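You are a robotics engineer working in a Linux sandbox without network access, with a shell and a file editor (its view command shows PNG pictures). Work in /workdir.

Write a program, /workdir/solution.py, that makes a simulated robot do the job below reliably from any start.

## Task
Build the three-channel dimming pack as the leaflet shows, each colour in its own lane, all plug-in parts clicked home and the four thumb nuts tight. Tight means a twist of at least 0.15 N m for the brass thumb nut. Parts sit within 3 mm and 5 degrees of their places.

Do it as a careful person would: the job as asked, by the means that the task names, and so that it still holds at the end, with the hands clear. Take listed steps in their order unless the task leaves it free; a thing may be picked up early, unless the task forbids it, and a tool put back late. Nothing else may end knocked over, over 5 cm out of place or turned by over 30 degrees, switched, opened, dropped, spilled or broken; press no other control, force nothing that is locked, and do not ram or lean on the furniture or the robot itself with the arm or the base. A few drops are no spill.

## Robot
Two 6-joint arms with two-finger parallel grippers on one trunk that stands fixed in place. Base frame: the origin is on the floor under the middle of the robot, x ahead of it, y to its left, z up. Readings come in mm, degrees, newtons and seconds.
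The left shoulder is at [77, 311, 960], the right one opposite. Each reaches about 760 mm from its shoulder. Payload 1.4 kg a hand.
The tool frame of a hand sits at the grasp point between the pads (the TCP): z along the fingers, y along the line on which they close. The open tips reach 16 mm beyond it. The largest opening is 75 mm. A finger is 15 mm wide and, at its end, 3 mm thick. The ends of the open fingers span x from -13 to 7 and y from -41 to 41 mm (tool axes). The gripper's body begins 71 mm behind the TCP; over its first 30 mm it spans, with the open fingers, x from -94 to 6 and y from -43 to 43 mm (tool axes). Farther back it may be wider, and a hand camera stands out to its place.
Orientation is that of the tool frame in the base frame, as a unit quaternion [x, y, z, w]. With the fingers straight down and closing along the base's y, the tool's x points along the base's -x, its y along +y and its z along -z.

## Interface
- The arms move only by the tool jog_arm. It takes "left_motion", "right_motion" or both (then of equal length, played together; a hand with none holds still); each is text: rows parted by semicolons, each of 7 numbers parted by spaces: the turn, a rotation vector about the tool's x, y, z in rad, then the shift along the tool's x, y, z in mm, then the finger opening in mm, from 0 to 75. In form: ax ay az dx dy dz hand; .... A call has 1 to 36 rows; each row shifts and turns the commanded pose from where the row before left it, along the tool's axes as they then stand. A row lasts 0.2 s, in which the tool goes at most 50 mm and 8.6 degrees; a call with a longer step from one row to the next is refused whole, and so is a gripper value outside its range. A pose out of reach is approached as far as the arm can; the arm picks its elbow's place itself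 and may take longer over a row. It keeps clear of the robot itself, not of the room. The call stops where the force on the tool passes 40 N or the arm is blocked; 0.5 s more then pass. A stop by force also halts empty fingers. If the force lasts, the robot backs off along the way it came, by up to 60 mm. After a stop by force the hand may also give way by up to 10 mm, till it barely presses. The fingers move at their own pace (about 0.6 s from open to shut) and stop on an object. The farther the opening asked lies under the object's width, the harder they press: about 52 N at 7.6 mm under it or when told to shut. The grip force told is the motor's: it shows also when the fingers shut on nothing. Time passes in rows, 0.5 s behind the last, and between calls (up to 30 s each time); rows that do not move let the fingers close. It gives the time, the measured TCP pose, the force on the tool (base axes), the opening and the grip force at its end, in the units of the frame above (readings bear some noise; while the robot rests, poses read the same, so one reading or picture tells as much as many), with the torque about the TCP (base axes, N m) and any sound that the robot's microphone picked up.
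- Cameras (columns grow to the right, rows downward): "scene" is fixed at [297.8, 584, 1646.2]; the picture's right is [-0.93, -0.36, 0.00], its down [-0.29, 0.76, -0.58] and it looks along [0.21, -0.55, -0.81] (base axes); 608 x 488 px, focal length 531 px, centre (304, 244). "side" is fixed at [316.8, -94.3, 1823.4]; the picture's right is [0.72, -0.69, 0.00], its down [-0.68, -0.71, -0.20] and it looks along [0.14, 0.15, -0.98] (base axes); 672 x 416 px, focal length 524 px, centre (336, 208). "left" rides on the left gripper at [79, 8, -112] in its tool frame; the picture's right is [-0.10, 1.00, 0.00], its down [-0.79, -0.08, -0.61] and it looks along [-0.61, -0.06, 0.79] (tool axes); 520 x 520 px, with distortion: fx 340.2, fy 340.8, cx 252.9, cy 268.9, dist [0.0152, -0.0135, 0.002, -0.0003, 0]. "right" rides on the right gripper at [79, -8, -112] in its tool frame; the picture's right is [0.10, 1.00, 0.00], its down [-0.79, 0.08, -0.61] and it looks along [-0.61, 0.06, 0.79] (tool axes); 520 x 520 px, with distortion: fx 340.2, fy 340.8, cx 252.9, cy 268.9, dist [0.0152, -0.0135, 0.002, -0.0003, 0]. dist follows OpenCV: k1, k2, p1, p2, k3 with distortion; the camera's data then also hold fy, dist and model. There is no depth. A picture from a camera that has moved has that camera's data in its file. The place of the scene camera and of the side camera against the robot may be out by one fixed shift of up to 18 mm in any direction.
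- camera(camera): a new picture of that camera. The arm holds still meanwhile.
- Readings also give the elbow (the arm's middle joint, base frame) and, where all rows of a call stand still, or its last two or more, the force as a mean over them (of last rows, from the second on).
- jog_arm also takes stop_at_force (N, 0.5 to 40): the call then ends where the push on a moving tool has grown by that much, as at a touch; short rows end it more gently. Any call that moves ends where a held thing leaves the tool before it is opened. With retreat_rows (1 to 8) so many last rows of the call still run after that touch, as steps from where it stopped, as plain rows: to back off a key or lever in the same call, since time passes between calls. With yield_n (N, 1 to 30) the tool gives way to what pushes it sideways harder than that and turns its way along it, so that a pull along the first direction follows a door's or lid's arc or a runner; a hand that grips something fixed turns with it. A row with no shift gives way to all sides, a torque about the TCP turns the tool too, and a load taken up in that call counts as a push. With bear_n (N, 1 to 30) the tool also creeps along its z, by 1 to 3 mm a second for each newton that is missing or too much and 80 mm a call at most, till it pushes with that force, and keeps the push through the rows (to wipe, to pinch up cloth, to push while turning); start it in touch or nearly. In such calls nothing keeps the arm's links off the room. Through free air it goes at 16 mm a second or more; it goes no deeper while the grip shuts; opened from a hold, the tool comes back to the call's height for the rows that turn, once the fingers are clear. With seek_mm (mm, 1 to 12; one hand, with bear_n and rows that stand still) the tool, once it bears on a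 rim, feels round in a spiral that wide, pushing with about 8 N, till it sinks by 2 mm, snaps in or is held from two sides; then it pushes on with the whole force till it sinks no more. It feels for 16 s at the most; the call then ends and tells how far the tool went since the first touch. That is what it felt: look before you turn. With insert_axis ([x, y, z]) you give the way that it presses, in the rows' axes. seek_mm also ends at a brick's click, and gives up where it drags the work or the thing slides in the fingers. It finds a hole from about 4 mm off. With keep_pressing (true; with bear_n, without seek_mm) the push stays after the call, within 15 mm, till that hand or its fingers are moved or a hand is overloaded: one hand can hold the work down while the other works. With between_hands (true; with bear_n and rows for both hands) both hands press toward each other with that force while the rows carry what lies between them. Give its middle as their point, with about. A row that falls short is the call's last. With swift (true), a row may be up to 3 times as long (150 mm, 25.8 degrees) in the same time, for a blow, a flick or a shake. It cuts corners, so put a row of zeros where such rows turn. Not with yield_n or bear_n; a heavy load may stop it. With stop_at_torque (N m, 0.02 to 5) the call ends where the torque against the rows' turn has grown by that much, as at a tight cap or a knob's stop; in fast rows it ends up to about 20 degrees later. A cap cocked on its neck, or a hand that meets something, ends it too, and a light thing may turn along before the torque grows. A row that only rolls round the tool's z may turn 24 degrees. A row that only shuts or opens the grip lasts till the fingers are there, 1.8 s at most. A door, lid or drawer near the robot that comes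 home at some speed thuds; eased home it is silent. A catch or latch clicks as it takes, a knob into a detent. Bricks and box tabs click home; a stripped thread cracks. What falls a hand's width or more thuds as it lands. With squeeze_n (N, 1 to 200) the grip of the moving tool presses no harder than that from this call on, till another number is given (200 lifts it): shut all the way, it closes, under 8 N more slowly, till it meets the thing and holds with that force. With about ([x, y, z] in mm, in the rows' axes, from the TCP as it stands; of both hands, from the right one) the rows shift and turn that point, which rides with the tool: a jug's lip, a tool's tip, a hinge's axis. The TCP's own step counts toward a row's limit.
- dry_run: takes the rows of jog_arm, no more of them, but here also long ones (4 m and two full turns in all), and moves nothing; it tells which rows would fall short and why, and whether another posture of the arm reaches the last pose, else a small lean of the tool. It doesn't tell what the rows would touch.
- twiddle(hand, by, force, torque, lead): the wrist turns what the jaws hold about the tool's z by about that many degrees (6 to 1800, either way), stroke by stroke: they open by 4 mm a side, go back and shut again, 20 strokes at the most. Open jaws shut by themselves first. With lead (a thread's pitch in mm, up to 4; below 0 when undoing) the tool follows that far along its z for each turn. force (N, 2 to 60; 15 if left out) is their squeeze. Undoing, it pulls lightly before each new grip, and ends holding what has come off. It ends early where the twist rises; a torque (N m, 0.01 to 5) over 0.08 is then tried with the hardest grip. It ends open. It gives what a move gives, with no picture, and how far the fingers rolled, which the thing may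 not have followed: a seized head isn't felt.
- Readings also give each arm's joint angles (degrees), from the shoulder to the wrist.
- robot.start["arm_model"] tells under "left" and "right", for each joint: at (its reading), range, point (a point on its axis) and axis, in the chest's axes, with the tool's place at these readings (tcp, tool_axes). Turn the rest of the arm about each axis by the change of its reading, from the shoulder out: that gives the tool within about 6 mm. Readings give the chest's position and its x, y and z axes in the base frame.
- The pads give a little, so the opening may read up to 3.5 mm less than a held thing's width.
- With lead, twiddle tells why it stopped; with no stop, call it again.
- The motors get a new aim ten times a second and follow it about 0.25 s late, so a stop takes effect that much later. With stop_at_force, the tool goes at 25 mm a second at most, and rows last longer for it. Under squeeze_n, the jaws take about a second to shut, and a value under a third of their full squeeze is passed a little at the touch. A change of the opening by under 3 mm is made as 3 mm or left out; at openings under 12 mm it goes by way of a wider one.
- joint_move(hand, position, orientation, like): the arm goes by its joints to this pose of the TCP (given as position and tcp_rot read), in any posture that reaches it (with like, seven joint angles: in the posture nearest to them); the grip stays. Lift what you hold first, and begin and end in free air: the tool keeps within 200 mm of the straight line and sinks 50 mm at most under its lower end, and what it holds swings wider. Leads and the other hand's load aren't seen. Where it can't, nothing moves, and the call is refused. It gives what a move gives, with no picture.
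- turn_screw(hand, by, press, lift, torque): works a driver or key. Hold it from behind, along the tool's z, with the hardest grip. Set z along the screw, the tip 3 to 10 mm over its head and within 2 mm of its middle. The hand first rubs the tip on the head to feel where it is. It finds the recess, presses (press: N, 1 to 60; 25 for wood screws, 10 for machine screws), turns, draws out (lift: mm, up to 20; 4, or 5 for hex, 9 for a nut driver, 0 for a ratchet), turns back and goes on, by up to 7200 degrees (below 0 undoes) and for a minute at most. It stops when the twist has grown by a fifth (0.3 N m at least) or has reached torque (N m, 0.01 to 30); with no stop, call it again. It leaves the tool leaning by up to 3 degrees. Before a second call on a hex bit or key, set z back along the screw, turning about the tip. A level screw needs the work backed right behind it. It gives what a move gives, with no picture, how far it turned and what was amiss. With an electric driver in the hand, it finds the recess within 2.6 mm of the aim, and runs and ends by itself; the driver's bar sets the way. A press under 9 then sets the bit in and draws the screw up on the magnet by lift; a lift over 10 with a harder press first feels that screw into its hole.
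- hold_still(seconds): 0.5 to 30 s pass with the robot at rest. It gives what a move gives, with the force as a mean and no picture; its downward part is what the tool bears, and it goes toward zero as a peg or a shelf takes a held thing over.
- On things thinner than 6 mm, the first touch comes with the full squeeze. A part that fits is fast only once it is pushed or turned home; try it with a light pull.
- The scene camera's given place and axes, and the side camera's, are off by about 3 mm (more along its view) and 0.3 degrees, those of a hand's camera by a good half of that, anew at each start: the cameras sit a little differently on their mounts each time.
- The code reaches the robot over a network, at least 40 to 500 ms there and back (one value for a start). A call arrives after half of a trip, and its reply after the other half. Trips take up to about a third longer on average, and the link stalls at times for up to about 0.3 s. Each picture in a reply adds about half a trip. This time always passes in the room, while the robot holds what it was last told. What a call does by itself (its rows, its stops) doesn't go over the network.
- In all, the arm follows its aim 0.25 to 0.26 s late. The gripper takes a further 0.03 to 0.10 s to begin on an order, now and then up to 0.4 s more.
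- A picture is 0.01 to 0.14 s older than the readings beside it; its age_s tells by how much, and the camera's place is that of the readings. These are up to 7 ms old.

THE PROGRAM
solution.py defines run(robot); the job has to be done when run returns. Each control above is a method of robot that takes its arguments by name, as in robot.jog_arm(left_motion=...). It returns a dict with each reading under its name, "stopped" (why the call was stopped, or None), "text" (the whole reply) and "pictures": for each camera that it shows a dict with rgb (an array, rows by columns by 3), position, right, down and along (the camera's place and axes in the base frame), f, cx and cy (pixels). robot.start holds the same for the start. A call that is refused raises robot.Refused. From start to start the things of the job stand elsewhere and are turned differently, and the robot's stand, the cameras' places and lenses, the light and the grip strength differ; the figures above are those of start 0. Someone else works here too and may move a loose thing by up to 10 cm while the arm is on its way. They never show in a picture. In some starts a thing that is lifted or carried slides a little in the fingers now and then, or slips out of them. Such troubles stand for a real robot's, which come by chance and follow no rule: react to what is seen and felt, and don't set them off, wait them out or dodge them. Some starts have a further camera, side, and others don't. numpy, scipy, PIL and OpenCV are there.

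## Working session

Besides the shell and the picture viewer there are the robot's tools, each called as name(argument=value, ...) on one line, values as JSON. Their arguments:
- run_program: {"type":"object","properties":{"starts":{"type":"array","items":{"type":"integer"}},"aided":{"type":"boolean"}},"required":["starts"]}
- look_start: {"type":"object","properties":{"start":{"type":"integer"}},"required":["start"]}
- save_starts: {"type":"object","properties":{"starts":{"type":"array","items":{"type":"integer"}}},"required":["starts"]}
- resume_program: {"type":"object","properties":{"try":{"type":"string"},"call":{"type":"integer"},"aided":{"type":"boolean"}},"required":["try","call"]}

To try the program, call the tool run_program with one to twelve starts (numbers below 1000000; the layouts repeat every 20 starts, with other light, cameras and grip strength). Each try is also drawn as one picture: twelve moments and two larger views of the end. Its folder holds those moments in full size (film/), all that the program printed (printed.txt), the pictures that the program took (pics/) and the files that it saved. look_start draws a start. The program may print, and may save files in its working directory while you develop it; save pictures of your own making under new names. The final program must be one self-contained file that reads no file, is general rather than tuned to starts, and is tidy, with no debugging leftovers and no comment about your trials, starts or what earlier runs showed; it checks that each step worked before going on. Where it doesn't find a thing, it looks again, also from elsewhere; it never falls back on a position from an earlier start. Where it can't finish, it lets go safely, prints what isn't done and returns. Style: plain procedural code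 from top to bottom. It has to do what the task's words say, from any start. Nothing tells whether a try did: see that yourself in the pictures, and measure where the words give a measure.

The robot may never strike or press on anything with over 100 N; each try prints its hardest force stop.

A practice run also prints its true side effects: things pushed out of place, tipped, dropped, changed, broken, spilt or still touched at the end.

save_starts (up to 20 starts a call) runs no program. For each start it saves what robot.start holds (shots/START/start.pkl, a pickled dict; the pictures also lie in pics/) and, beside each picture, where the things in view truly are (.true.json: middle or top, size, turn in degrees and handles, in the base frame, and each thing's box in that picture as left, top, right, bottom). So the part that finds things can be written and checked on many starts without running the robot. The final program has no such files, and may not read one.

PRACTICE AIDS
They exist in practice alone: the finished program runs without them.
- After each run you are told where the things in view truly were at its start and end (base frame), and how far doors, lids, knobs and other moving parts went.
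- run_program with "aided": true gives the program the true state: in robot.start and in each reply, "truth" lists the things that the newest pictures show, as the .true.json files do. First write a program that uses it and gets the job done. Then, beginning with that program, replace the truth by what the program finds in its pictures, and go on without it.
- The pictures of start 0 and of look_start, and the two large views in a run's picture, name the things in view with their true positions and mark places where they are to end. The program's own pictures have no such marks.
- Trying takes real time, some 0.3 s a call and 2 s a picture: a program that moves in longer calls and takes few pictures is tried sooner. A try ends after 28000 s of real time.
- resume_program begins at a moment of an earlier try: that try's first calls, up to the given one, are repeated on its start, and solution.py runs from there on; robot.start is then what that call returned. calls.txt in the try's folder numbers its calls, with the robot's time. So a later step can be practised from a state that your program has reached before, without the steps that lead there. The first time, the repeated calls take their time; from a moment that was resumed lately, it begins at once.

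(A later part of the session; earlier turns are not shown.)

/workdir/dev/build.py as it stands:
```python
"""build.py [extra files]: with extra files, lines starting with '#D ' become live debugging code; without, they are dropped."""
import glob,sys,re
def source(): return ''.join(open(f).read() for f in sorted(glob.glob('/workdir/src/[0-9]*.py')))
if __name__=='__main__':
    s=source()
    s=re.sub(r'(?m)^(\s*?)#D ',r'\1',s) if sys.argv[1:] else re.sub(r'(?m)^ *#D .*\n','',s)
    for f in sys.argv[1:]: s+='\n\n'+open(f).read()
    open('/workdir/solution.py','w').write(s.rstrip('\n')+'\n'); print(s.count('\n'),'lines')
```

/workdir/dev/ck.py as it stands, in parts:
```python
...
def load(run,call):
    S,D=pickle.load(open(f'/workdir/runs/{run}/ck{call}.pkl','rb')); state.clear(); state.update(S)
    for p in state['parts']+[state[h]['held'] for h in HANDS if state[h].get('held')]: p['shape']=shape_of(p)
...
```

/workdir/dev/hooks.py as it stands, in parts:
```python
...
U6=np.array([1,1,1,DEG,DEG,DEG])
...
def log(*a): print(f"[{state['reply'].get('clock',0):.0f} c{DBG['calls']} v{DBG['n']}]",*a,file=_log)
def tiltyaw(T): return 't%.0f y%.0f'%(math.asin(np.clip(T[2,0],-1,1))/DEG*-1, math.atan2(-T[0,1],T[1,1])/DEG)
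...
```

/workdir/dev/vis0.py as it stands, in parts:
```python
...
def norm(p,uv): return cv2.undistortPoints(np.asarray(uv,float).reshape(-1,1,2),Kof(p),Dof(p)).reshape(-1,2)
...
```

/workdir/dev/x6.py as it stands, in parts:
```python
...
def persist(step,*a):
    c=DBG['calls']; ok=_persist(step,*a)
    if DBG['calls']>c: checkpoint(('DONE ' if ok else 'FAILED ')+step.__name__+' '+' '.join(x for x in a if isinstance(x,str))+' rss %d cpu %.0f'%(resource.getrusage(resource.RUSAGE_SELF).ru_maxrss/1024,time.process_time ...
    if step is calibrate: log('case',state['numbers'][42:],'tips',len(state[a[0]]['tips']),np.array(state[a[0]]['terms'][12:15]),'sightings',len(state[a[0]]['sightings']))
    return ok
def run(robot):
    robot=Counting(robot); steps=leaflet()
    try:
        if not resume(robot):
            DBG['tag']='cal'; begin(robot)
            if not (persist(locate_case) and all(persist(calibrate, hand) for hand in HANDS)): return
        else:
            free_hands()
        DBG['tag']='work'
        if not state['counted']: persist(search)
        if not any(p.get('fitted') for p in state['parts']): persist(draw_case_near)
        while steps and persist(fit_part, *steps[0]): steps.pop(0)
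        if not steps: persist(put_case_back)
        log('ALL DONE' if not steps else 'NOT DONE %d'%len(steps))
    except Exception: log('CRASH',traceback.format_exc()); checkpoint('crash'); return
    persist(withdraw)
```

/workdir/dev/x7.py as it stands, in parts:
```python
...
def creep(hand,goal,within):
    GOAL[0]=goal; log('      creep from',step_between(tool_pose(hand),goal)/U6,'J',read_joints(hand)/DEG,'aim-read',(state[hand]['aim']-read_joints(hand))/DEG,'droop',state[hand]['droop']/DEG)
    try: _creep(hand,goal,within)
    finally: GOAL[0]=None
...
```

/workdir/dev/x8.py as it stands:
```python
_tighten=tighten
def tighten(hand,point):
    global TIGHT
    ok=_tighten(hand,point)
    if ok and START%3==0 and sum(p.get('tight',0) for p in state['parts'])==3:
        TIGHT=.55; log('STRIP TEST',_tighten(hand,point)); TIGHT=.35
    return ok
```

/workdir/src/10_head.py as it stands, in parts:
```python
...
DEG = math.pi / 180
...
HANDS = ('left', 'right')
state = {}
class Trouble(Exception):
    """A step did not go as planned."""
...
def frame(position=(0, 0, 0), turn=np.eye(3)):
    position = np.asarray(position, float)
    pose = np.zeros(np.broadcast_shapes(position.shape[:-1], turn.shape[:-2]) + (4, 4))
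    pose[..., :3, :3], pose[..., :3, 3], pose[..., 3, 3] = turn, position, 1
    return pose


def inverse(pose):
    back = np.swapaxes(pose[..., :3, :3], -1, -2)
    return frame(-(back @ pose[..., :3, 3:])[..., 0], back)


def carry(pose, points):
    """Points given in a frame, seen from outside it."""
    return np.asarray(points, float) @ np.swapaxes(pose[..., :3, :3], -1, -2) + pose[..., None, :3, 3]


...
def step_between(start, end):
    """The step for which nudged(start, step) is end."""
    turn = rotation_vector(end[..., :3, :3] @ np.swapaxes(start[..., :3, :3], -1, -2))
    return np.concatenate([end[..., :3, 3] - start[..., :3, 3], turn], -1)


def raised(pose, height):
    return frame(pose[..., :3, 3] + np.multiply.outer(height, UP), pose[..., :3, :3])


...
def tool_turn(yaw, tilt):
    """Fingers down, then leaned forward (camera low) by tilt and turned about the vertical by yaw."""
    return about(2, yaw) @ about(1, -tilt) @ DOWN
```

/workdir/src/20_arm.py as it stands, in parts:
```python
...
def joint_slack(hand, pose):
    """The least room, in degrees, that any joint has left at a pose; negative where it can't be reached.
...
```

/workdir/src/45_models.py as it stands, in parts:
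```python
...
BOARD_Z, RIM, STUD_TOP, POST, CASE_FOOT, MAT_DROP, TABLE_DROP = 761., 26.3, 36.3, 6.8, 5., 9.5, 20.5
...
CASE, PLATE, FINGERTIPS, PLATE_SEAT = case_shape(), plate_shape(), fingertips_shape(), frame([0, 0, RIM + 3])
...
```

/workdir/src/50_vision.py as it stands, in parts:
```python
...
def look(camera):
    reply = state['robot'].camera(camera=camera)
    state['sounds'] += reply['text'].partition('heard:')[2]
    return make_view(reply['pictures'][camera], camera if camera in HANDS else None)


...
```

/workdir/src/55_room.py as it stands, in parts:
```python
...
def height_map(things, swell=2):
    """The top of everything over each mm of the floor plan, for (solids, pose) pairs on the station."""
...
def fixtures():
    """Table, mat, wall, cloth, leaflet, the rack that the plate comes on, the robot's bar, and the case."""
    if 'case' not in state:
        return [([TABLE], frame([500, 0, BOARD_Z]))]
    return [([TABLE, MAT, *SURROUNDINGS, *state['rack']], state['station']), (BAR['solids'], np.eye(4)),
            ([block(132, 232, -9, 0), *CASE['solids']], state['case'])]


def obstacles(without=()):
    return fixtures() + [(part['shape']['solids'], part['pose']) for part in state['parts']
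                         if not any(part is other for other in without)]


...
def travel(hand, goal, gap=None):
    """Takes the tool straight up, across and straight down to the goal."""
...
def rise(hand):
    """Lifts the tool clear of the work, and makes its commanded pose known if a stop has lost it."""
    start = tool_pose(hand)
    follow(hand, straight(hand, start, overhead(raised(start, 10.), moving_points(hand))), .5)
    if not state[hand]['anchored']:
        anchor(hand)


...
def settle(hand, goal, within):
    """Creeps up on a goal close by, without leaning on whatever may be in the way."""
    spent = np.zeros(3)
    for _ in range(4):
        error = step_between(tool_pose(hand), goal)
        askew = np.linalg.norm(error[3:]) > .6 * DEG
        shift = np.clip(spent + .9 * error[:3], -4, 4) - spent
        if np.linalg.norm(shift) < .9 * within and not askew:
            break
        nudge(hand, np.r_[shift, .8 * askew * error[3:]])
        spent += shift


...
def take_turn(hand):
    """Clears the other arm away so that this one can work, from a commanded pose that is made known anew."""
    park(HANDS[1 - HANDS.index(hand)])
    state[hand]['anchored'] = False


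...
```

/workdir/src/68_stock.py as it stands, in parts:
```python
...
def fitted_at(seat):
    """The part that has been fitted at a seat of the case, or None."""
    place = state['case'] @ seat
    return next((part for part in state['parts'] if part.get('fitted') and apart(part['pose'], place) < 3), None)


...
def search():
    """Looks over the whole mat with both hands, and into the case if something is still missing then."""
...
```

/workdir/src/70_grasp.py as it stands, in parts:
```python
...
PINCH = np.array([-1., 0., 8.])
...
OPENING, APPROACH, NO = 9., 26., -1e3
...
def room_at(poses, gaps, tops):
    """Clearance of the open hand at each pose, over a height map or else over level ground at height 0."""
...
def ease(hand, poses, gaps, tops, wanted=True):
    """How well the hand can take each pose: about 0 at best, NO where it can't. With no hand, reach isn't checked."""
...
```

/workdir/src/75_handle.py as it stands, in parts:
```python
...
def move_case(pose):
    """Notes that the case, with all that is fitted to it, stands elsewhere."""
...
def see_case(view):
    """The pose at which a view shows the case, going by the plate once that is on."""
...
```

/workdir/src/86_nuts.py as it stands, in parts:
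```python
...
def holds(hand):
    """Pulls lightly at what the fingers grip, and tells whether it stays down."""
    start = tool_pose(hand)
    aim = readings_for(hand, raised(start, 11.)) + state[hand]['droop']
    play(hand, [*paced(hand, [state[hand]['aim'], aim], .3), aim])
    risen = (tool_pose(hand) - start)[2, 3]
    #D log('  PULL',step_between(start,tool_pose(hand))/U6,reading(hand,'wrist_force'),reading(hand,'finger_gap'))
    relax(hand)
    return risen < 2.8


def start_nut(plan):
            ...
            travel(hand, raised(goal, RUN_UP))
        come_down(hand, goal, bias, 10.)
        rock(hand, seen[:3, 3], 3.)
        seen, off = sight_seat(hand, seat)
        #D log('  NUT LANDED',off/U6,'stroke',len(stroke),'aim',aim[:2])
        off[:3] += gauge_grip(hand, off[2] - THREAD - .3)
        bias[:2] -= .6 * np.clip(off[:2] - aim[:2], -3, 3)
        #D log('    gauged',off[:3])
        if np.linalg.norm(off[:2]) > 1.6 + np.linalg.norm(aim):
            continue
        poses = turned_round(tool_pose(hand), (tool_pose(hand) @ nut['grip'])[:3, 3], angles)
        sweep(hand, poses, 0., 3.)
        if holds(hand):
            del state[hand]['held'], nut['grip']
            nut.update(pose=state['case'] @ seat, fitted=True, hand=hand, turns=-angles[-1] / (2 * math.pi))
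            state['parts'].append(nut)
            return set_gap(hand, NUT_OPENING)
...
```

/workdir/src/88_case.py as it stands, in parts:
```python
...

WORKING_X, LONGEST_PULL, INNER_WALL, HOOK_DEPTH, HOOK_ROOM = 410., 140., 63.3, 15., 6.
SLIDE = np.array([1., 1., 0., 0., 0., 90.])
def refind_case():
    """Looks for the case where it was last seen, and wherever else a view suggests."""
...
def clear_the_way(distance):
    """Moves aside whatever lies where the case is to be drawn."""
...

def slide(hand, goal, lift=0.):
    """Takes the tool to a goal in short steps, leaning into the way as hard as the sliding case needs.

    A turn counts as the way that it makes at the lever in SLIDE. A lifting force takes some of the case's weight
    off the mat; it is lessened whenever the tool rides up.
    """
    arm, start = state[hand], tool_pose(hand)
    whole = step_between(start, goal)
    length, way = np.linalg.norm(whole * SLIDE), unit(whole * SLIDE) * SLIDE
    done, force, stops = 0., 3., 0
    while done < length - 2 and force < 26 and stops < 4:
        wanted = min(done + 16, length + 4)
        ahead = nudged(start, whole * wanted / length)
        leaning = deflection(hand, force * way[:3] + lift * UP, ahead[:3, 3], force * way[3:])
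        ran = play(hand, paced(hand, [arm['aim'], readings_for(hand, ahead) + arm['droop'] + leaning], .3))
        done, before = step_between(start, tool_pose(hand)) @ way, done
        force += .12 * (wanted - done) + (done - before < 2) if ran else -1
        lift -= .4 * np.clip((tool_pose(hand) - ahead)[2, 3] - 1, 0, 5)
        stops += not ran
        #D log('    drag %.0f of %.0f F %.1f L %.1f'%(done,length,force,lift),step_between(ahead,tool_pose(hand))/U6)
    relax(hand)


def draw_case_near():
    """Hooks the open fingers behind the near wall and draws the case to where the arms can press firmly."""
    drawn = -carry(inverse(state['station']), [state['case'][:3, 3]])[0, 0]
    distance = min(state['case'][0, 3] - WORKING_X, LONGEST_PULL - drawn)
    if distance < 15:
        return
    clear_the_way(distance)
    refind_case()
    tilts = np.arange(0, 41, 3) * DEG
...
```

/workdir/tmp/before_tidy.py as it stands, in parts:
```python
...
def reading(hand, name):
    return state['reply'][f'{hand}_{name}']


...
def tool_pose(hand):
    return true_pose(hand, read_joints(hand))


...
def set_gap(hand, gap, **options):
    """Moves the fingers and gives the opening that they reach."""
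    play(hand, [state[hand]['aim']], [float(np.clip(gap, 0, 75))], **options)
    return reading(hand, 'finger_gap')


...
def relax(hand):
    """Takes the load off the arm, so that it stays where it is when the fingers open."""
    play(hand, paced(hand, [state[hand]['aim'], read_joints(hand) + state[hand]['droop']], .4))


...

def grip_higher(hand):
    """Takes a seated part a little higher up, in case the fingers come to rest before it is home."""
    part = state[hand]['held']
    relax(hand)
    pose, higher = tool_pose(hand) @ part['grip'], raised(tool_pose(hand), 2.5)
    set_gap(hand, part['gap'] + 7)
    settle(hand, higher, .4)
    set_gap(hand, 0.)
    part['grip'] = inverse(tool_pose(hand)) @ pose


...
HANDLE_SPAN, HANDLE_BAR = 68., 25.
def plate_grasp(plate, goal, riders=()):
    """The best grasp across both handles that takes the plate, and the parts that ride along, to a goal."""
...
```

```bash
cd /workdir; for s in 100 102 110 101; do awk '/hook /,/DRAWN/' runs/039_start$s/log.txt | cut -c1-150 | grep "hook\|drag\|!!"; echo; done | sed 's/jog_arm stopped in//' ; grep -n "FINGER\b\|FINGER_EDGE\|^RIM\|RIM =" src/45* src/40* src/70* | head; sed -n 1,45p src/45_models.py
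```

```text
[176 c139 v51] hook left t27 y-1 140.0
[186 c147 v51]     drag 8 of 146 F 4.0 [ 8.3   0.81 -2.7  -0.33 -0.82  0.1 ]
[187 c148 v51]     drag 12 of 146 F 5.4 [11.99  0.56  0.16 -0.76 -1.5  -0.01]
[188 c149 v51]     drag 15 of 146 F 6.9 [12.4   0.83  2.11 -0.84 -1.75 -0.15]
[189 c150 v51]     drag 19 of 146 F 8.3 [11.91  0.49  3.24 -0.88 -1.75  0.08]
[190 c151 v51]     drag 27 of 146 F 9.4 [ 8.82  0.05  5.72 -1.01 -1.28  0.17]
[192 c152 v51]     drag 34 of 146 F 10.4 [ 8.41 -0.42  8.37 -0.88 -0.92  0.21]
[193 c153 v51]     drag 40 of 146 F 11.6 [ 9.98 -1.38 10.53 -1.09 -1.38  0.16]
[194 c154 v51]     drag 48 of 146 F 12.5 [ 7.7  -1.14 12.   -1.08 -1.13  0.17]
[194 c155 v51]   !!  row 3 (left hand): the arm was blocked (hand on something outside); the commanded pose is now the measured one 
[196 c155 v51]     drag 60 of 146 F 11.5 [ 4.18 -4.01 15.06 -0.26 -1.27 -1.76]
[198 c156 v51]     drag 146 of 146 F 3.2 [-69.27  10.94 -16.43   3.48  16.11  -3.24]
[218 c176 v54] hook left t21 y1 103.07995776418193
[224 c181 v54]     drag 8 of 110 F 4.0 [ 7.97  0.6  -1.86 -0.43 -0.66 -0.09]
[226 c182 v54]     drag 12 of 110 F 5.4 [12.22  0.38  0.49 -1.21 -2.39 -0.13]
[227 c183 v54]     drag 15 of 110 F 6.9 [12.48 -0.6   1.8  -1.23 -2.6  -0.02]
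[228 c184 v54]     drag 20 of 110 F 8.3 [11.44 -0.62  3.2  -0.94 -2.15  0.27]
[229 c185 v54]     drag 28 of 110 F 9.2 [ 7.94 -1.29  6.15 -1.1  -1.56  0.48]
[230 c186 v54]     drag 37 of 110 F 10.1 [ 7.43 -1.64  8.5  -1.21 -1.87  0.46]
[232 c187 v54]     drag 45 of 110 F 11.1 [ 8.15 -2.38 10.32 -1.32 -1.85  0.44]
[233 c188 v54]     drag 52 of 110 F 12.1 [ 8.28 -3.16 11.83 -1.13 -1.61  0.71]
[234 c189 v54]     drag 62 of 110 F 12.8 [ 6.5  -3.42 13.48 -1.55 -1.12  0.4 ]
[235 c190 v54]     drag 75 of 110 F 13.2 [ 3.29 -4.93 15.29 -0.79 -1.1  -1.79]
[236 c191 v54]     drag 187 of 110 F 1.7 [-96.26  18.09 -15.29   6.19  18.76  -4.55]
[256 c210 v57] hook left t9 y5 48.063212213819895
[262 c215 v57]     drag 9 of 54 F 3.9 [ 7.28  2.02 -1.93 -0.64 -0.77 -0.21]
[263 c216 v57]     drag 10 of 54 F 6.7 [14.87  2.35 -1.29 -0.68 -2.33 -0.21]
[264 c217 v57]     drag 14 of 54 F 8.0 [11.17  1.02  0.32 -0.62 -1.75  0.15]
[266 c218 v57]     drag 21 of 54 F 9.2 [ 9.55  1.01  1.92 -0.66 -1.27  0.27]
[267 c219 v57]     drag 30 of 54 F 10.1 [ 7.23  0.33  4.22 -0.79 -1.02  0.27]
[268 c220 v57]     drag 40 of 54 F 10.7 [ 5.56 -0.64  6.5  -0.93 -0.87  0.39]
[269 c221 v57]     drag 51 of 54 F 11.3 [ 5.25 -0.49  7.66 -0.88 -0.36  0.76]
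[270 c222 v57]     drag 57 of 54 F 11.5 [ 1.17 -0.95  8.47 -1.    0.21  0.53]

[249 c187 v63] hook right t-0 y-0 130.4003406215826
[255 c192 v63]     drag 7 of 136 F 4.0 [ 8.58  0.02 -2.11  0.47 -1.05 -0.05]
[256 c193 v63]     drag 8 of 136 F 6.9 [15.42  0.33 -1.58  1.07 -3.    0.08]
[257 c194 v63]     drag 13 of 136 F 8.2 [11.4   1.16 -1.07  1.04 -2.09 -0.27]
[258 c195 v63]     drag 20 of 136 F 9.2 [ 8.33  1.47  0.59  0.9  -1.21 -0.5 ]
[260 c196 v63]     drag 28 of 136 F 10.2 [ 8.3   1.83  1.49  0.88 -1.12 -0.72]
[261 c197 v63]     drag 41 of 136 F 10.7 [ 3.48  1.28  2.22  0.97 -0.01 -1.06]
[262 c198 v63]     drag 50 of 136 F 11.4 [ 6.3   1.19  2.69  0.61 -0.29 -1.14]
[263 c199 v63]     drag 65 of 136 F 11.6 [ 1.18  1.26  3.92  0.46  0.24 -1.24]
[264 c200 v63]     drag 76 of 136 F 12.2 [ 5.38  1.46  4.09  0.69 -0.37 -1.21]
[266 c201 v63]     drag 91 of 136 F 12.3 [ 1.02  0.96  3.75  0.42  0.83 -1.43]
[267 c202 v63]     drag 105 of 136 F 12.6 [ 2.14  1.36  4.52  0.63  0.67 -1.41]
[268 c203 v63]     drag 121 of 136 F 12.6 [ 0.01  1.48  4.93  0.48  1.18 -1.39]
[269 c204 v63]     drag 139 of 136 F 12.3 [-2.19  0.49  4.57  0.33  1.34 -1.47]

[257 c170 v57] hook right t-0 y-1 133.41713270966522
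[264 c175 v57]     drag 10 of 139 F 3.7 [ 5.98 -1.02 -2.31  0.64 -0.82 -0.09]
[266 c176 v57]     drag 11 of 139 F 6.5 [15.03 -0.4  -2.19  0.7  -2.88  0.51]
[267 c177 v57]     drag 17 of 139 F 7.7 [10.11  0.94 -0.17  0.91 -1.87 -0.32]
[268 c178 v57]     drag 22 of 139 F 9.0 [10.44  1.35  1.28  0.89 -1.77 -0.44]
[270 c179 v57]     drag 30 of 139 F 10.0 [ 8.49  1.59  1.77  0.74 -1.56 -0.68]
[271 c180 v57]     drag 40 of 139 F 10.7 [ 5.94  1.45  2.94  0.95 -1.   -0.81]
[272 c181 v57]     drag 54 of 139 F 11.0 [ 2.52  2.03  3.68  0.67 -0.35 -1.17]
[274 c182 v57]     drag 67 of 139 F 11.4 [ 3.08  2.35  5.12  1.09 -0.38 -1.2 ]
[275 c183 v57]     drag 79 of 139 F 11.8 [ 3.97  2.17  5.04  1.27 -0.52 -1.22]
[276 c184 v57]     drag 91 of 139 F 12.3 [ 3.5   3.35  5.06  1.32 -0.32 -1.46]
[278 c185 v57]     drag 106 of 139 F 12.4 [ 1.16  3.43  4.91  0.79  0.1  -1.7 ]
[279 c186 v57]     drag 122 of 139 F 12.4 [ 0.34  2.92  4.76  0.95  0.18 -1.83]
[280 c187 v57]     drag 136 of 139 F 12.6 [ 1.61  3.33  4.86  1.23  0.14 -1.74]
[281 c188 v57]     drag 147 of 139 F 12.2 [-3.44  3.38  5.09  0.98  1.26 -1.77]

[239 c164 v57] hook left t-0 y-1 53.380210194634685
[246 c169 v57]     drag 9 of 60 F 3.8 [ 7.05  3.21 -2.17 -0.51 -0.54 -0.26]
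[247 c170 v57]     drag 10 of 60 F 6.7 [15.26  2.63 -1.74 -0.7  -2.79 -0.31]
[249 c171 v57]     drag 13 of 60 F 8.2 [12.65  2.6  -0.62 -0.59 -1.99 -0.09]
[250 c172 v57]     drag 22 of 60 F 9.0 [ 7.31  2.48  1.09 -0.51 -1.4  -0.08]
[251 c173 v57]     drag 31 of 60 F 9.9 [ 7.4   2.51  2.36 -0.33 -1.26 -0.05]
[252 c174 v57]     drag 41 of 60 F 10.6 [ 6.09  2.15  3.89 -0.38 -0.77 -0.03]
[253 c175 v57]     drag 54 of 60 F 10.9 [ 2.53  2.27  4.49  0.12 -0.05 -0.11]
[254 c176 v57]     drag 62 of 60 F 11.2 [ 1.98  1.96  4.96 -0.15 -0.03 -0.21]

src/45_models.py:29:FINGER = np.array([[14.5, -5, 2.6], [12, -8, 2.8], [4, -15, 3.7], [-3, -23, 4.9], [-10, -32, 6.2], [-18, -43, 9],
src/45_models.py:31:FINGER_EDGE = 6.5
src/45_models.py:35:    """Both fingers as convex slices; FINGER holds a height, how far the blade reaches back there, and its thickness."""
src/45_models.py:36:    return [np.array([[x, side * (gap / 2 + y), z] for z, back, thick in pair for x in (FINGER_EDGE, back)
src/45_models.py:37:                      for y in (0, thick)]) for side in (-1, 1) for pair in zip(FINGER, FINGER[1:])]
src/45_models.py:50:        back = np.array([[x, side * 37.5, z] for z, x, _ in FINGER[:3]])
src/45_models.py:51:        front = np.array([[FINGER_EDGE, side * (37.5 + thick), z] for z, _, thick in FINGER[:6]])
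src/45_models.py:52:        across = np.array([0, side * FINGER[0, 2], 0])
# ---------------------------------------------------------------------------------------------------- the kit

LANES = (62., 0., -62.)
STUDS = [(x, y) for x in (53., -53.) for y in (103., -103.)]
SOCKETS = {'outlet': (37., 28., 34.), 'fuse': (1., 12., 24.), 'dimmer': (-35., 30., 36.)}
BOARD_Z, RIM, STUD_TOP, POST, CASE_FOOT, MAT_DROP, TABLE_DROP = 761., 26.3, 36.3, 6.8, 5., 9.5, 20.5


def case_shape():
    """The open case. Its origin is the middle of the board; x points away from the dimmers' side."""
    lines, screens = [], []
    for side in (-1, 1):
        screens += [block(2.7, 232, -CASE_FOOT, RIM, x=side * 64.65), block(132, 2.7, -CASE_FOOT, RIM, y=side * 114.65)]
        for inset, z in ((.1, RIM), (2.75, RIM), (4.3, 0), (.1, -CASE_FOOT)):
            lines += [np.array([[side * (66 - inset), y, z] for y in (-108, 108)]),
                      np.array([[x, side * (116 - inset), z] for x in (-58, 58)])]
    for (x, length, width), y in itertools.product(SOCKETS.values(), LANES):
        lines += [loop(rectangle(length + 2 * out, width + 2 * out, z, x, y))
                  for out, z in ((.25, 0), (.25, 4.7), (1.75, 6.8), (3.4, 6.8), (3.4, 0))]
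        for side in (-1, 1):
            screens += [np.vstack([block(3.1, width + 6.8, 0, 4.7, x + side * (length / 2 + 1.85), y),
                                   rectangle(1.6, width + 6.8, 6.8, x + side * (length / 2 + 2.6), y)]),
                        np.vstack([block(length + 6.8, 3.1, 0, 4.7, x, y + side * (width / 2 + 1.85)),
                                   rectangle(length + 6.8, 1.6, 6.8, x, y + side * (width / 2 + 2.6))])]
    screens += [drum(radius, 0, top, x, y, 6) for x, y in STUDS for radius, top in ((5.5, RIM), (3.3, STUD_TOP))]
    return make_shape([], lines, screens, 5.)


FINGER = np.array([[14.5, -5, 2.6], [12, -8, 2.8], [4, -15, 3.7], [-3, -23, 4.9], [-10, -32, 6.2], [-18, -43, 9],
                   [-29, -62, 13.6], [-38, -96, 17.3], [-71, -96, 25]])
FINGER_EDGE = 6.5


def finger_slices(gap):
    """Both fingers as convex slices; FINGER holds a height, how far the blade reaches back there, and its thickness."""
    return [np.array([[x, side * (gap / 2 + y), z] for z, back, thick in pair for x in (FINGER_EDGE, back)
                      for y in (0, thick)]) for side in (-1, 1) for pair in zip(FINGER, FINGER[1:])]


def gripper_shape(gap):
    if ('gripper', gap) not in state:
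        state['gripper', gap] = make_shape([block(104, 104, -130, -69, x=-44)], screens=finger_slices(gap), spacing=99)
    return state['gripper', gap]
```

```bash
cd /workdir; cat dev/ck.py; sed -n 1,135p src/70_grasp.py
```

```text
"""Loads the program with a checkpoint's state."""
import sys,pickle,os,re,time,glob
sys.path.insert(0,'/workdir/dev'); import build
exec(compile(re.sub(r'(?m)^ *#D .*\n','',build.source()),'solution','exec'))
np.set_printoptions(precision=2,suppress=True,linewidth=200)
U6=np.array([1,1,1,DEG,DEG,DEG])
def shape_of(part): return PLATE if part['kind']=='plate' else KINDS[part['kind']]['shape']
def tiltyaw(T): return 't%.0f y%.0f'%(math.asin(np.clip(T[2,0],-1,1))/DEG*-1, math.atan2(-T[0,1],T[1,1])/DEG)
def load(run,call):
    S,D=pickle.load(open(f'/workdir/runs/{run}/ck{call}.pkl','rb')); state.clear(); state.update(S)
    for p in state['parts']+[state[h]['held'] for h in HANDS if state[h].get('held')]: p['shape']=shape_of(p)
def loadview(run,n):
    """A saved view, with the state of that moment."""
    d=pickle.load(open(f'/workdir/runs/{run}/v{n:04d}.pkl','rb')); p=dict(d['p']); p['rgb']=cv2.imdecode(p['rgb'],1); h=d['hand']; x=d['extra']
    state.setdefault(h,{}).update(terms=d['terms'],mount=d['mount'],grey=x['grey'],held=x['held'] and dict(x['held'],shape=shape_of(x['held'])))
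    state.update(case=d['case'],parts=[dict(q,shape=shape_of(q)) for q in x['parts']],numbers=x['numbers'])
    v=make_view(p); v.update(hand=h,joints=d['joints'],gap=d['gap']); place_view(v); return v
# ---------------------------------------------------------------------------------------------------- choosing grasps

PINCH = np.array([-1., 0., 8.])
PAD = np.array([[x, 0, z] for x in np.arange(-7.5, 6, 1.5) for z in np.arange(-9, 14, 1.5)])
HALF_TURN = frame(turn=about(2, np.array([0, math.pi])))
OPENING, APPROACH, NO = 9., 26., -1e3


def grasps_of(name):
    """Tool poses in a part's frame, with the widths gripped, a merit, and a family that tells axis and angle."""
    if ('grasps', name) not in state:
        size, is_round, found = KINDS[name]['size'], KINDS[name]['round'], []
        for axis in (1,) if is_round else (1, 0):
            half = np.array([3.5 if is_round else size[1 - axis] / 2, size[2] / 2])
            offsets = [(u, 0, v) for u in np.arange(-6, 7, 2) for v in np.arange(-4, 5) * max(half[1] / 4, 2)]
            angles = np.repeat(np.arange(-180, 180, 4), len(offsets))
            poses = frame(np.tile(offsets, (90, 1)), tool_turn(0., angles * DEG)) @ frame(-PINCH)
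            pads = carry(poses, PAD)[..., ::2]
            touch = (np.abs(pads) < half - .7).all(-1)
            share = touch.sum(1) * 1.5 ** 2 / min(170, 4 * (half - .7).prod())
            middle = (pads * touch[..., None]).sum(1) / np.maximum(touch.sum(1), 1)[:, None]
            merit = 2 * np.minimum(share, 1) - np.abs(middle) @ [.1, .03] - .4 * (size[axis] < 15)
            keep = share > .36
            found.append((frame(turn=about(2, (1 - axis) * math.pi / 2)) @ poses[keep], np.full(keep.sum(), size[axis]),
                          merit[keep], angles[keep] + 1000 * axis))
        state['grasps', name] = dict(zip(('poses', 'widths', 'merits', 'families'), map(np.concatenate, zip(*found))))
    return state['grasps', name]


def symmetries(name):
    return frame(turn=about(2, np.arange(0, 360, 12) * DEG)) if KINDS[name]['round'] else HALF_TURN


def room_at(poses, gaps, tops):
    """Clearance of the open hand at each pose, over a height map or else over level ground at height 0."""
    room = np.zeros(len(poses))
    for gap in np.unique(gaps):
        points = hand_points(gap)
        for chunk in np.array_split(np.flatnonzero(gaps == gap), 1 + len(poses) // 2000):
            if tops is None:
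                room[chunk] = (poses[chunk, 2, :3] @ points.T).min(1) + poses[chunk, 2, 3]
            else:
                room[chunk] = clearance(tops, poses[chunk], points)
    return room


def ease(hand, poses, gaps, tops, wanted=True):
    """How well the hand can take each pose: about 0 at best, NO where it can't. With no hand, reach isn't checked."""
    scores, gaps = np.full(poses.shape[:-2], NO), np.broadcast_to(gaps, poses.shape[:-2])
    able = (poses[..., 2, 2] < -.55) & (np.abs(poses[..., 2, 1]) < .8) & wanted
    slack = np.full(able.sum(), 99.)
    if hand:
        slack = np.minimum(joint_slack(hand, poses[able]), joint_slack(hand, raised(poses[able], APPROACH)))
    able[able], slack = slack > 2, slack[slack > 2]
    room = room_at(poses[able], gaps[able], tops)
    merit = -np.maximum(1 - slack / 12, 0) ** 2 - np.maximum(1 - room / 4, 0) - .8 * (1 + poses[able][:, 2, 2])
    scores[able] = np.where(room > 1.2, merit, NO)
    return scores


def ease_at_seat(hand, poses, gaps, tops, wanted):
    """The same where a part is fitted: there the camera should look from above, and the arm should be short."""
    tilt = np.arcsin(-poses[..., 2, 0].clip(-1, 1)) / DEG
    reach = np.linalg.norm(poses[..., :2, 3] - SHOULDER[hand][:2], axis=-1)
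    drawback = np.maximum((tilt - 12) / 20, 0) ** 2 + np.maximum((reach - 400) / 160, 0) ** 2
    return ease(hand, poses, gaps, tops, wanted) - drawback


def best_of_families(scores, families, count):
    """Indices of the best feasible grasps, one of each family, spread over the families."""
    order = np.argsort(-scores)
    order = order[scores[order] > NO / 2]
    order = order[np.sort(np.unique(families[order], return_index=True)[1])]
    if len(order) > count:
        order = order[np.sort(np.unique(families[order] // 16, return_index=True)[1])]
    return order[:count]


def grounded(name, turn):
    """The part with that turn, its lowest point at height 0."""
    return raised(frame(turn=turn), -(turn[..., 2, :] @ KINDS[name]['shape']['corners'].T).min(-1))


def setting_down(name, rest):
    """For each grasp: how well it sets the part down in a resting pose, and the tool's pose for that.

    Where the hand can't lean far enough, the part is let go a little tipped and falls the rest of the way.
    """
    grasps = grasps_of(name)
    axes = (rest @ grasps['poses'])[:, :3, 1]
    tips = np.array([0, 3, -3, 6, -6, 9, -9, 12, -12, 15, -15])[:, None] * DEG
    turns = rotation((tips[..., None] * axes).reshape(-1, 3)).reshape(len(tips), -1, 3, 3) @ rest[:3, :3]
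    tools = raised(grounded(name, turns), .6) @ grasps['poses']
    scores = ease(None, tools, grasps['widths'] + OPENING, None, np.abs(axes[:, 2]) < .1) - (tips / (11 * DEG)) ** 2
    return scores.max(0), np.take_along_axis(tools, scores.argmax(0)[None, :, None, None], 0)[0]


def free_places(part):
    """Frames on the mat, turned every way, with nothing close by."""
    spots = np.array([[x, y, -MAT_DROP] for x in np.arange(-170, 90, 26) for y in np.arange(-350, 350, 28)])
    spots = frame(carry(state['station'], spots))
    tops = height_map(obstacles([part]) + state['reserved'], 4)
    spots = spots[clearance(tops, spots, np.vstack([circle(radius, 1, count=16) for radius in (0, 14, 28)])) > 0]
    return (spots[:, None] @ frame(turn=about(2, np.arange(0, 360, 20) * DEG))).reshape(-1, 4, 4)


def plan_staging(part, now, rest, wanted, tops):
    """The best way to set the part down, in a resting pose, where a wanted grasp can take it up again."""
    grasps, places = grasps_of(part['kind']), free_places(part)
    gaps = grasps['widths'] + OPENING
    setting, tools = setting_down(part['kind'], rest)
    takes, puts = np.full(len(places), NO), []
    for hand in HANDS:
        for turned in rest @ HALF_TURN:
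            poses = turned @ grasps['poses']
            scores = wanted[hand] + grasps['merits'] + ease(None, poses, gaps, None, wanted[hand] > NO / 2)
            for k in best_of_families(scores, grasps['families'], 5):
                takes = np.maximum(takes, scores[k] + ease(hand, places @ poses[k], gaps[k], tops, takes < scores[k]))
    for hand in HANDS:
        scores = now[hand].max(0) + grasps['merits'] + setting
        for k in best_of_families(scores, grasps['families'], 6):
            total = scores[k] + takes + ease(hand, places @ tools[k], gaps[k], tops, takes > NO / 2)
            total -= apart(places, part['pose']) / 1500
            puts.append((total.max(), hand, k, places[total.argmax()]))
    score, hand, k, place = max(puts, key=lambda put: put[0], default=(NO,) * 4)
    if score < NO / 2:
        return None
    turned = symmetries(part['kind'])[now[hand][:, k].argmax()]
    return dict(score=score, hand=hand, turned=turned, grasp=grasps['poses'][k], width=grasps['widths'][k],
                release=place @ tools[k] @ inverse(grasps['poses'][k]), rest=place @ rest)


def sight_blocked(hand, poses, tops):
    """Whether something comes near the line from each grasp point to the camera of the hand that hovers over it."""
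    eyes = (raised(poses, APPROACH - 15) @ camera_mount(hand))[..., :3, 3]
```

```bash
cd /workdir/dev; grep -h " CK .*search" ../runs/039_start100/log.txt ../runs/040_start131/log.txt ../runs/040_start123/log.txt ../runs/039_start102/log.txt ../runs/040_start136/log.txt | head; cat > /tmp/p.py <<'E'
from ck import *
import re
for run in ('039_start100','040_start131','040_start123','039_start102','040_start136','039_start101','040_start137','039_start112'):
    c=int(re.search(r'CK (\d+) DONE search',open(f'/workdir/runs/{run}/log.txt').read()).group(1))
    load(run,c); state['setbacks']=0
    start=state['case']; distance=min(start[0,3]-WORKING_X,LONGEST_PULL); end=start@frame([-distance,0,0])
    tops=height_map(fixtures(),1)
    print(run,start[:3,3],distance)
    for hand in HANDS:
      for yaw in (90,-90):
        tilts=np.arange(-30,46,5)*DEG
        g=frame([-64.65,0,RIM-7],tool_turn(yaw*DEG,tilts))@frame(-PINCH)
        sl=np.minimum(joint_slack(hand,start@g),joint_slack(hand,raised(start@g,APPROACH)))
        s2=np.minimum(joint_slack(hand,end@g),joint_slack(hand,raised(end@g,APPROACH)))
        room=room_at(start@g,np.full(len(g),12.),tops)
        if np.minimum(sl,s2).max()>0: print(' ',hand,yaw,np.minimum(sl,s2).round(0),'room',room.round(0))
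E
python3 /tmp/p.py 2>&1 || PYTHONPATH=. python3 /tmp/p.py
```

```text
[118 c101 v44] CK 101 DONE search  rss 263 cpu 18
[128 c101 v44] CK 101 DONE search  rss 263 cpu 21
[157 c101 v44] CK 101 DONE search  rss 264 cpu 21
[128 c101 v44] CK 101 DONE search  rss 264 cpu 20
[134 c101 v44] CK 101 DONE search  rss 261 cpu 22
Traceback (most recent call last):
  File "/tmp/p.py", line 1, in <module>
    from ck import *
ModuleNotFoundError: No module named 'ck'Traceback (most recent call last):
  File "/tmp/p.py", line 1, in <module>
    from ck import *
  File "/workdir/dev/ck.py", line 4, in <module>
    exec(compile(re.sub(r'(?m)^ *#D .*\n','',build.source()),'solution','exec'))
    ~~~~^^^^^^^^^^^^^^^^^^^^^^^^^^^^^^^^^^^^^^^^^^^^^^^^^^^^^^^^^^^^^^^^^^^^^^^^
  File "solution", line 10, in <module>
    S,D=pickle.load(open(f'/workdir/runs/{run}/ck{call}.pkl','rb')); state.clear(); state.update(S)
    ^^^^^^
ModuleNotFoundError: No module named 'cv2'
```

```bash
cd /workdir/dev; mv /tmp/p.py pinch_reach.py; python3 pinch_reach.py
```

```text
039_start100 [597.7    3.42 761.  ] 140.0
  left -90 [-22. -19. -17. -17. -17. -17. -17. -17. -17. -17. -17.  -8.   7.  16.  22.  28.] room [-4. 11.  4. 12. 12. 12. 13. 12. 12. 11. 11. 10. 10. 10.  9.  9.]
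  right 90 [-21. -18. -17. -17. -17. -17. -17. -17. -17. -17. -17. -10.   7.  16.  23.  29.] room [-4.  9.  4. 11. 12. 12. 13. 12. 12. 11. 11. 10. 10. 10.  9.  9.]
040_start131 [557.24   9.65 761.  ] 140.0
  left -90 [-23. -17. -17. -17. -17. -17. -17. -17.   3.  14.  23.  29.  35.  37.  37.  37.] room [10. 11. 12. 12. 12. 12. 13. 12. 12. 11. 11. 10. 10. 10.  9.  9.]
  right 90 [-25. -22. -17. -17. -17. -17. -17. -17. -17.  -0.  13.  21.  29.  35.  38.  38.] room [-14.  11.   4.  12.  12.  12.  13.  12.  12.  11.  11.  10.  10.  10.   9.   9.]
040_start123 [563.96 -86.41 761.  ] 140.0
  left -90 [-26. -23. -20. -17. -17. -17. -17. -17. -17. -17. -17. -17. -13.   9.  19.  27.] room [11. 12. 12. 12. 12. 12. 13. 12. 12. 11. 11. 10. 10. 10.  9.  9.]
  right 90 [-20. -17. -17. -17. -17.   2.   9.  14.  19.  24.  28.  32.  35.  39.  39.  39.] room [11. 12. 12. 12. 12. 12. 13. 12. 12. 11. 11. 10. 10. 10.  9.  9.]
  right -90 [  5.   4.   2.   0.  -1.  -3.  -6.  -8. -10. -13. -16. -18. -22. -25. -29. -32.] room [11. 12. 12. 12. 12. 12. 13. 12. 12. 11. 11. 10. 10. 10.  9.  9.]
039_start102 [ 540.4  -143.69  761.  ] 130.4003406215826
  left -90 [-24. -21. -17. -17. -17. -17. -17. -17. -17. -17. -17. -17. -17. -17.   5.  18.] room [10. 11. 12. 12. 12. 12. 13. 12. 12. 11. 11. 10. 10. 10.  9.  9.]
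  right 90 [-2.  5. 11. 16. 20. 24. 28. 31. 34. 37. 38. 38. 36. 35. 34. 32.] room [10. 11. 12. 12. 12. 12. 13. 12. 12. 11. 11. 10. 10. 10.  9.  9.]
  right -90 [ 16.  14.  12.   9.   7.   4.   2.  -1.  -4.  -7. -10. -13. -16. -20. -24. -27.] room [10. 11. 12. 12. 12. 12. 13. 12. 12. 11. 11. 10. 10. 10.  9.  9.]
040_start136 [546.12  10.99 761.  ] 136.12206274321056
  left -90 [-17. -17. -17. -17. -17. -17. -17.   6.  17.  25.  32.  35.  35.  35.  34.  34.] room [-4. -5. 12. 12. 12. 12. 13. 12. 12. 11. 11. 10. 10. 10.  9.  9.]
  right 90 [-25. -21. -17. -17. -17. -17. -17. -17. -17.   3.  15.  23.  30.  36.  39.  39.] room [-14.  12.   4.  12.  12.  12.  13.  12.  12.  11.  11.  10.  10.  10.   9.   9.]
039_start101 [463.38   2.91 761.  ] 53.380210194634685
  left -90 [-26. -21. -18.  -6.   4.  12.  18.  25.  30.  34.  34.  34.  34.  34.  34.  34.] room [-14.  -5.   4.  12.  12.  12.  13.  12.  12.  11.  11.  10.  10.  10.   9.   9.]
  right 90 [-25. -21. -18. -13.   2.  10.  18.  24.  31.  34.  34.  34.  34.  34.  34.  34.] room [-14.  -5.   4.  12.  12.  12.  13.  12.  12.  11.  11.  10.  10.  10.   9.   9.]
040_start137 [459.52  60.65 761.  ] 49.51951049002042
  left -90 [-12.  -4.   3.  10.  15.  21.  26.  31.  35.  36.  36.  36.  36.  36.  36.  36.] room [10. 11. 12. 12. 12. 12. 13. 12. 12. 11. 11. 10. 10. 10.  9.  9.]
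  right 90 [-25. -22. -18. -17. -17. -17.   3.  16.  25.  32.  34.  34.  34.  34.  34.  34.] room [10. 11. 12. 12. 12. 12. 13. 12. 12. 11. 11. 10. 10. 10.  9.  9.]
039_start112 [444.04 -89.83 761.  ] 34.03783451910243
  left -90 [-21. -18. -17. -17. -17. -17. -17.   3.  18.  28.  37.  37.  37.  37.  36.  36.] room [-14.  -5.   4.  12.  12.  12.  13.  12.  12.  11.  11.  10.  10.  10.   9.   9.]
  right 90 [ 3.  9. 15. 20. 25. 29. 34. 38. 38. 38. 38. 38. 38. 38. 38. 38.] room [-4. 12.  4. 12. 12. 12. 13. 12. 12. 11. 11. 10. 10. 10.  9.  9.]
  right -90 [  3.   2.  -0.  -2.  -4.  -6.  -8. -10. -13. -16. -18. -21. -24. -27. -31. -34.] room [-14.  -5.   4.  12.  12.  12.  13.  12.  12.  11.  11.  10.  10.  10.   9.   9.]
```

```bash
cd /workdir; cp -r src tmp/src_after_040; python3 - <<'E'
import sys,re
sys.path.insert(0,'/workdir/dev'); from sub import sub
s=open('/workdir/src/88_case.py').read()
a=s.index('def draw_case_near'); 
s=s[:a]+'''def astray(goal):
    return np.linalg.norm(step_between(state['case'], goal) * SLIDE) > 25


def haul(hand, grasp, width, goal, lift):
    """Closes the hovering hand on the case, or on the plate on it, and slides it to a goal."""
    opening = state[hand]['gap']
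    creep(hand, state['case'] @ grasp, 1.)
    if abs(set_gap(hand, 0.) - width) > 4:
        raise Trouble('the fingers missed the case')
    #D log('    shut',reading(hand,'finger_gap'))
    slide(hand, goal @ grasp, lift)
    move_case(tool_pose(hand) @ inverse(grasp))
    set_gap(hand, opening)
    rise(hand)
    refind_case()
    #D log('HAULED',step_between(goal,state['case'])/U6)
    if astray(goal):
        raise Trouble('the case did not follow')


def draw_case_near():
    """Takes the case by its near wall and draws it to where the arms can press firmly."""
    drawn = -carry(inverse(state['station']), [state['case'][:3, 3]])[0, 0]
    distance = min(state['case'][0, 3] - WORKING_X, LONGEST_PULL - drawn)
    if distance < 15:
        return
    clear_the_way(distance)
    refind_case()
    turns = np.vstack([tool_turn(yaw * DEG, np.arange(0, 43, 3) * DEG) for yaw in (90, -90)])
    grasps = frame([WALL / 2 - 66, 0, RIM - 7], turns) @ frame(-PINCH)
    start, end, tops = state['case'], state['case'] @ frame([-distance, 0, 0]), height_map(obstacles(), 1)
    scores = {hand: ease(hand, start @ grasps, WALL_OPENING, tops) + ease(hand, end @ grasps, WALL_OPENING, None)
              for hand in HANDS}
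    hand = max(HANDS, key=lambda hand: scores[hand].max())
    if scores[hand].max() < NO / 2:
        raise Trouble('the case is out of reach')
    grasp = grasps[scores[hand].argmax()]
    #D log('pinch',hand,tiltyaw(start@grasp),distance)
    take_turn(hand)
    travel(hand, raised(start @ grasp, APPROACH), WALL_OPENING)
    haul(hand, grasp, WALL, end, 3.)
    state['reserved'] = []


def put_case_back():
    """Takes the finished pack by its handles and slides it to where the case stood."""
    if not astray(state['station']):
        return
    refind_case()
    plan = plate_grasp(fitted_at(PLATE_SEAT), state['station'] @ PLATE_SEAT, state['parts'])
    hand, grasp = plan['hand'], PLATE_SEAT @ plan['grasp']
    take_turn(hand)
    travel(hand, raised(state['case'] @ grasp, APPROACH), 75.)
    creep(hand, raised(see_case(look(hand)) @ grasp, APPROACH), 1.5)
    haul(hand, grasp, HANDLE_SPAN, state['station'], 9.)


'''
s=s.replace("WORKING_X, LONGEST_PULL, INNER_WALL, HOOK_DEPTH, HOOK_ROOM = 410., 140., 63.3, 15., 6.","WORKING_X, LONGEST_PULL, WALL, WALL_OPENING = 410., 140., 2.7, 20.")
s=s.replace("def slide(hand, goal, lift=0.):","def slide(hand, goal, lift):")
s=s.replace("lift -= .4 * np.clip((tool_pose(hand) - ahead)[2, 3] - 1, 0, 5)","lift = max(lift - .4 * np.clip((tool_pose(hand) - ahead)[2, 3] - 1, 0, 5), 0.)")
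open('/workdir/src/88_case.py','w').write(s)

sub('55','''    """Creeps up on a goal close by, without leaning on whatever may be in the way."""
    spent = np.zeros(3)
    for _ in range(4):
        error = step_between(tool_pose(hand), goal)
        askew = np.linalg.norm(error[3:]) > .6 * DEG
        shift = np.clip(spent + .9 * error[:3], -4, 4) - spent
        if np.linalg.norm(shift) < .9 * within and not askew:
''','''    """Creeps up on a goal close by, without leaning on whatever may be in the way. It keeps on while too low."""
    spent = np.zeros(3)
    for count in range(8):
        error = step_between(tool_pose(hand), goal)
        askew = count < 4 and np.linalg.norm(error[3:]) > .6 * DEG
        shift = np.clip(spent + .9 * error[:3], -4, (4, 4, 14)) - spent
        if np.linalg.norm(shift) < .9 * within and not askew or count >= 4 and error[2] < 2:
''')
sub('80','''def grip_higher(hand):
    """Takes a seated part a little higher up, in case the fingers come to rest before it is home."""
    part = state[hand]['held']
    relax(hand)
    pose, higher = tool_pose(hand) @ part['grip'], raised(tool_pose(hand), 2.5)
    set_gap(hand, part['gap'] + 7)
    settle(hand, higher, .4)
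''','''def grip_higher(hand, grasp):
    """Takes a seated part higher up, as planned or more, in case the fingers come to rest before it is home."""
    part = state[hand]['held']
    relax(hand)
    pose = tool_pose(hand) @ part['grip']
    higher = raised(tool_pose(hand), max(2.5, (pose @ grasp - tool_pose(hand))[2, 3]))
    set_gap(hand, part['gap'] + 7)
    settle(hand, higher, .4)
''')
sub('80',"grip_higher(hand)\n","grip_higher(hand, plan['grasp'])\n")
sub('86','''    """Pulls lightly at what the fingers grip, and tells whether it stays down."""''','''    """Pulls lightly at what the fingers grip, and tells from the rise and the resistance whether it stays down."""''')
sub('86','''    risen = (tool_pose(hand) - start)[2, 3]
''','''    give = (tool_pose(hand) - start)[2, 3] + reading(hand, 'wrist_force')[2] / 4
''')
sub('86',"return risen < 2.8","return give < 2")
sub('86',"> 1.6 + np.linalg.norm(aim)","> 2 + np.linalg.norm(aim)")
E
grep -rn "case_astray\|HOOK_\|INNER_WALL\|reserved" src | cut -c1-150; sed -n 135,229p src/70_grasp.py | grep -n "grasp=\|seat=" ; python3 - <<'E'
import glob,re
import numpy as np
g=[]
for f in sorted(glob.glob('/workdir/runs/03[7-9]*/log.txt')+glob.glob('/workdir/runs/040*/log.txt')):
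    for l in open(f):
        if 'PULL' in l:
            v=[float(x) for x in re.search(r'PULL \[(.*?)\]',l).group(1).split()]
            fz=float(re.findall(r'\[(.*?)\]',l)[2].split(',')[2]); g.append((round(v[2]+fz/4,1),v[2],fz))
g.sort(); print([x for x in g if .7<x[0]<3.6])
E
```

```text
src/88_case.py:29:    state['reserved'] = lane
src/88_case.py:108:    state['reserved'] = []
src/70_grasp.py:102:    tops = height_map(obstacles([part]) + state['reserved'], 4)
src/60_calib.py:151:    state.update(robot=robot, reply=robot.start, sounds='', parts=[], rack=[], reserved=[], counted=0, setbacks=0,
52:            return dict(plan, turned=inverse(part['pose']) @ held, grasp=frame(shift * held[0, :3]) @ plan['grasp'],
84:    direct = dict(score=totals[hand][k], hand=hand, turned=turns[now[hand][:, k].argmax(), 0], grasp=grasps['poses'][k],
85:                  width=grasps['widths'][k], seat=seat @ turns[there[hand][:, k].argmax(), 0])
[(0.9, 1.46, -2.1), (0.9, 1.58, -2.9), (1.0, 2.33, -5.2), (1.1, 1.51, -1.6), (1.1, 1.79, -2.6), (1.3, 2.29, -3.8), (2.6, 2.76, -0.5), (2.6, 3.34, -2.8), (2.9, 4.5, -6.5), (3.1, 3.97, -3.4), (3.2, 3.59, -1.7)]
```

```bash
cd /workdir; python3 - <<'E'
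import sys,re
sys.path.insert(0,'/workdir/dev'); from sub import sub
sub('88','''    haul(hand, grasp, WALL, end, 3.)
    state['reserved'] = []
''','''    haul(hand, grasp, WALL, end, 3.)
''')
sub('90','''        persist(draw_case_near)
''','''        persist(draw_case_near)
        state['reserved'] = []
''')
s=open('dev/x6.py').read()
s=s.replace("persist(draw_case_near)\n","persist(draw_case_near)\n        state['reserved']=[]\n")
open('dev/x6.py','w').write(s)
s=s.replace("        while steps and","        steps=[]\n        while steps and").replace("if not steps: persist(put_case_back)","pass")
open('dev/x8.py','w').write(s)
E
python3 dev/build.py dev/hooks.py dev/x8.py; tail -22 solution.py
```

```text
2383 lines
    c=DBG['calls']; ok=_persist(step,*a)
    if DBG['calls']>c: checkpoint(('DONE ' if ok else 'FAILED ')+step.__name__+' '+' '.join(x for x in a if isinstance(x,str))+' rss %d cpu %.0f'%(resource.getrusage(resource.RUSAGE_SELF).ru_maxrss/1024,time.process_time()))
    if step is calibrate: log('case',state['numbers'][42:],'tips',len(state[a[0]]['tips']),np.array(state[a[0]]['terms'][12:15]),'sightings',len(state[a[0]]['sightings']))
    return ok
def run(robot):
    robot=Counting(robot); steps=leaflet()
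    try:
        if not resume(robot):
            DBG['tag']='cal'; begin(robot)
            if not (persist(locate_case) and all(persist(calibrate, hand) for hand in HANDS)): return
        else:
            free_hands()
        DBG['tag']='work'
        if not state['counted']: persist(search)
        if not any(p.get('fitted') for p in state['parts']): persist(draw_case_near)
        state['reserved']=[]
        steps=[]
        while steps and persist(fit_part, *steps[0]): steps.pop(0)
        pass
        log('ALL DONE' if not steps else 'NOT DONE %d'%len(steps))
    except Exception: log('CRASH',traceback.format_exc()); checkpoint('crash'); return
    persist(withdraw)
```

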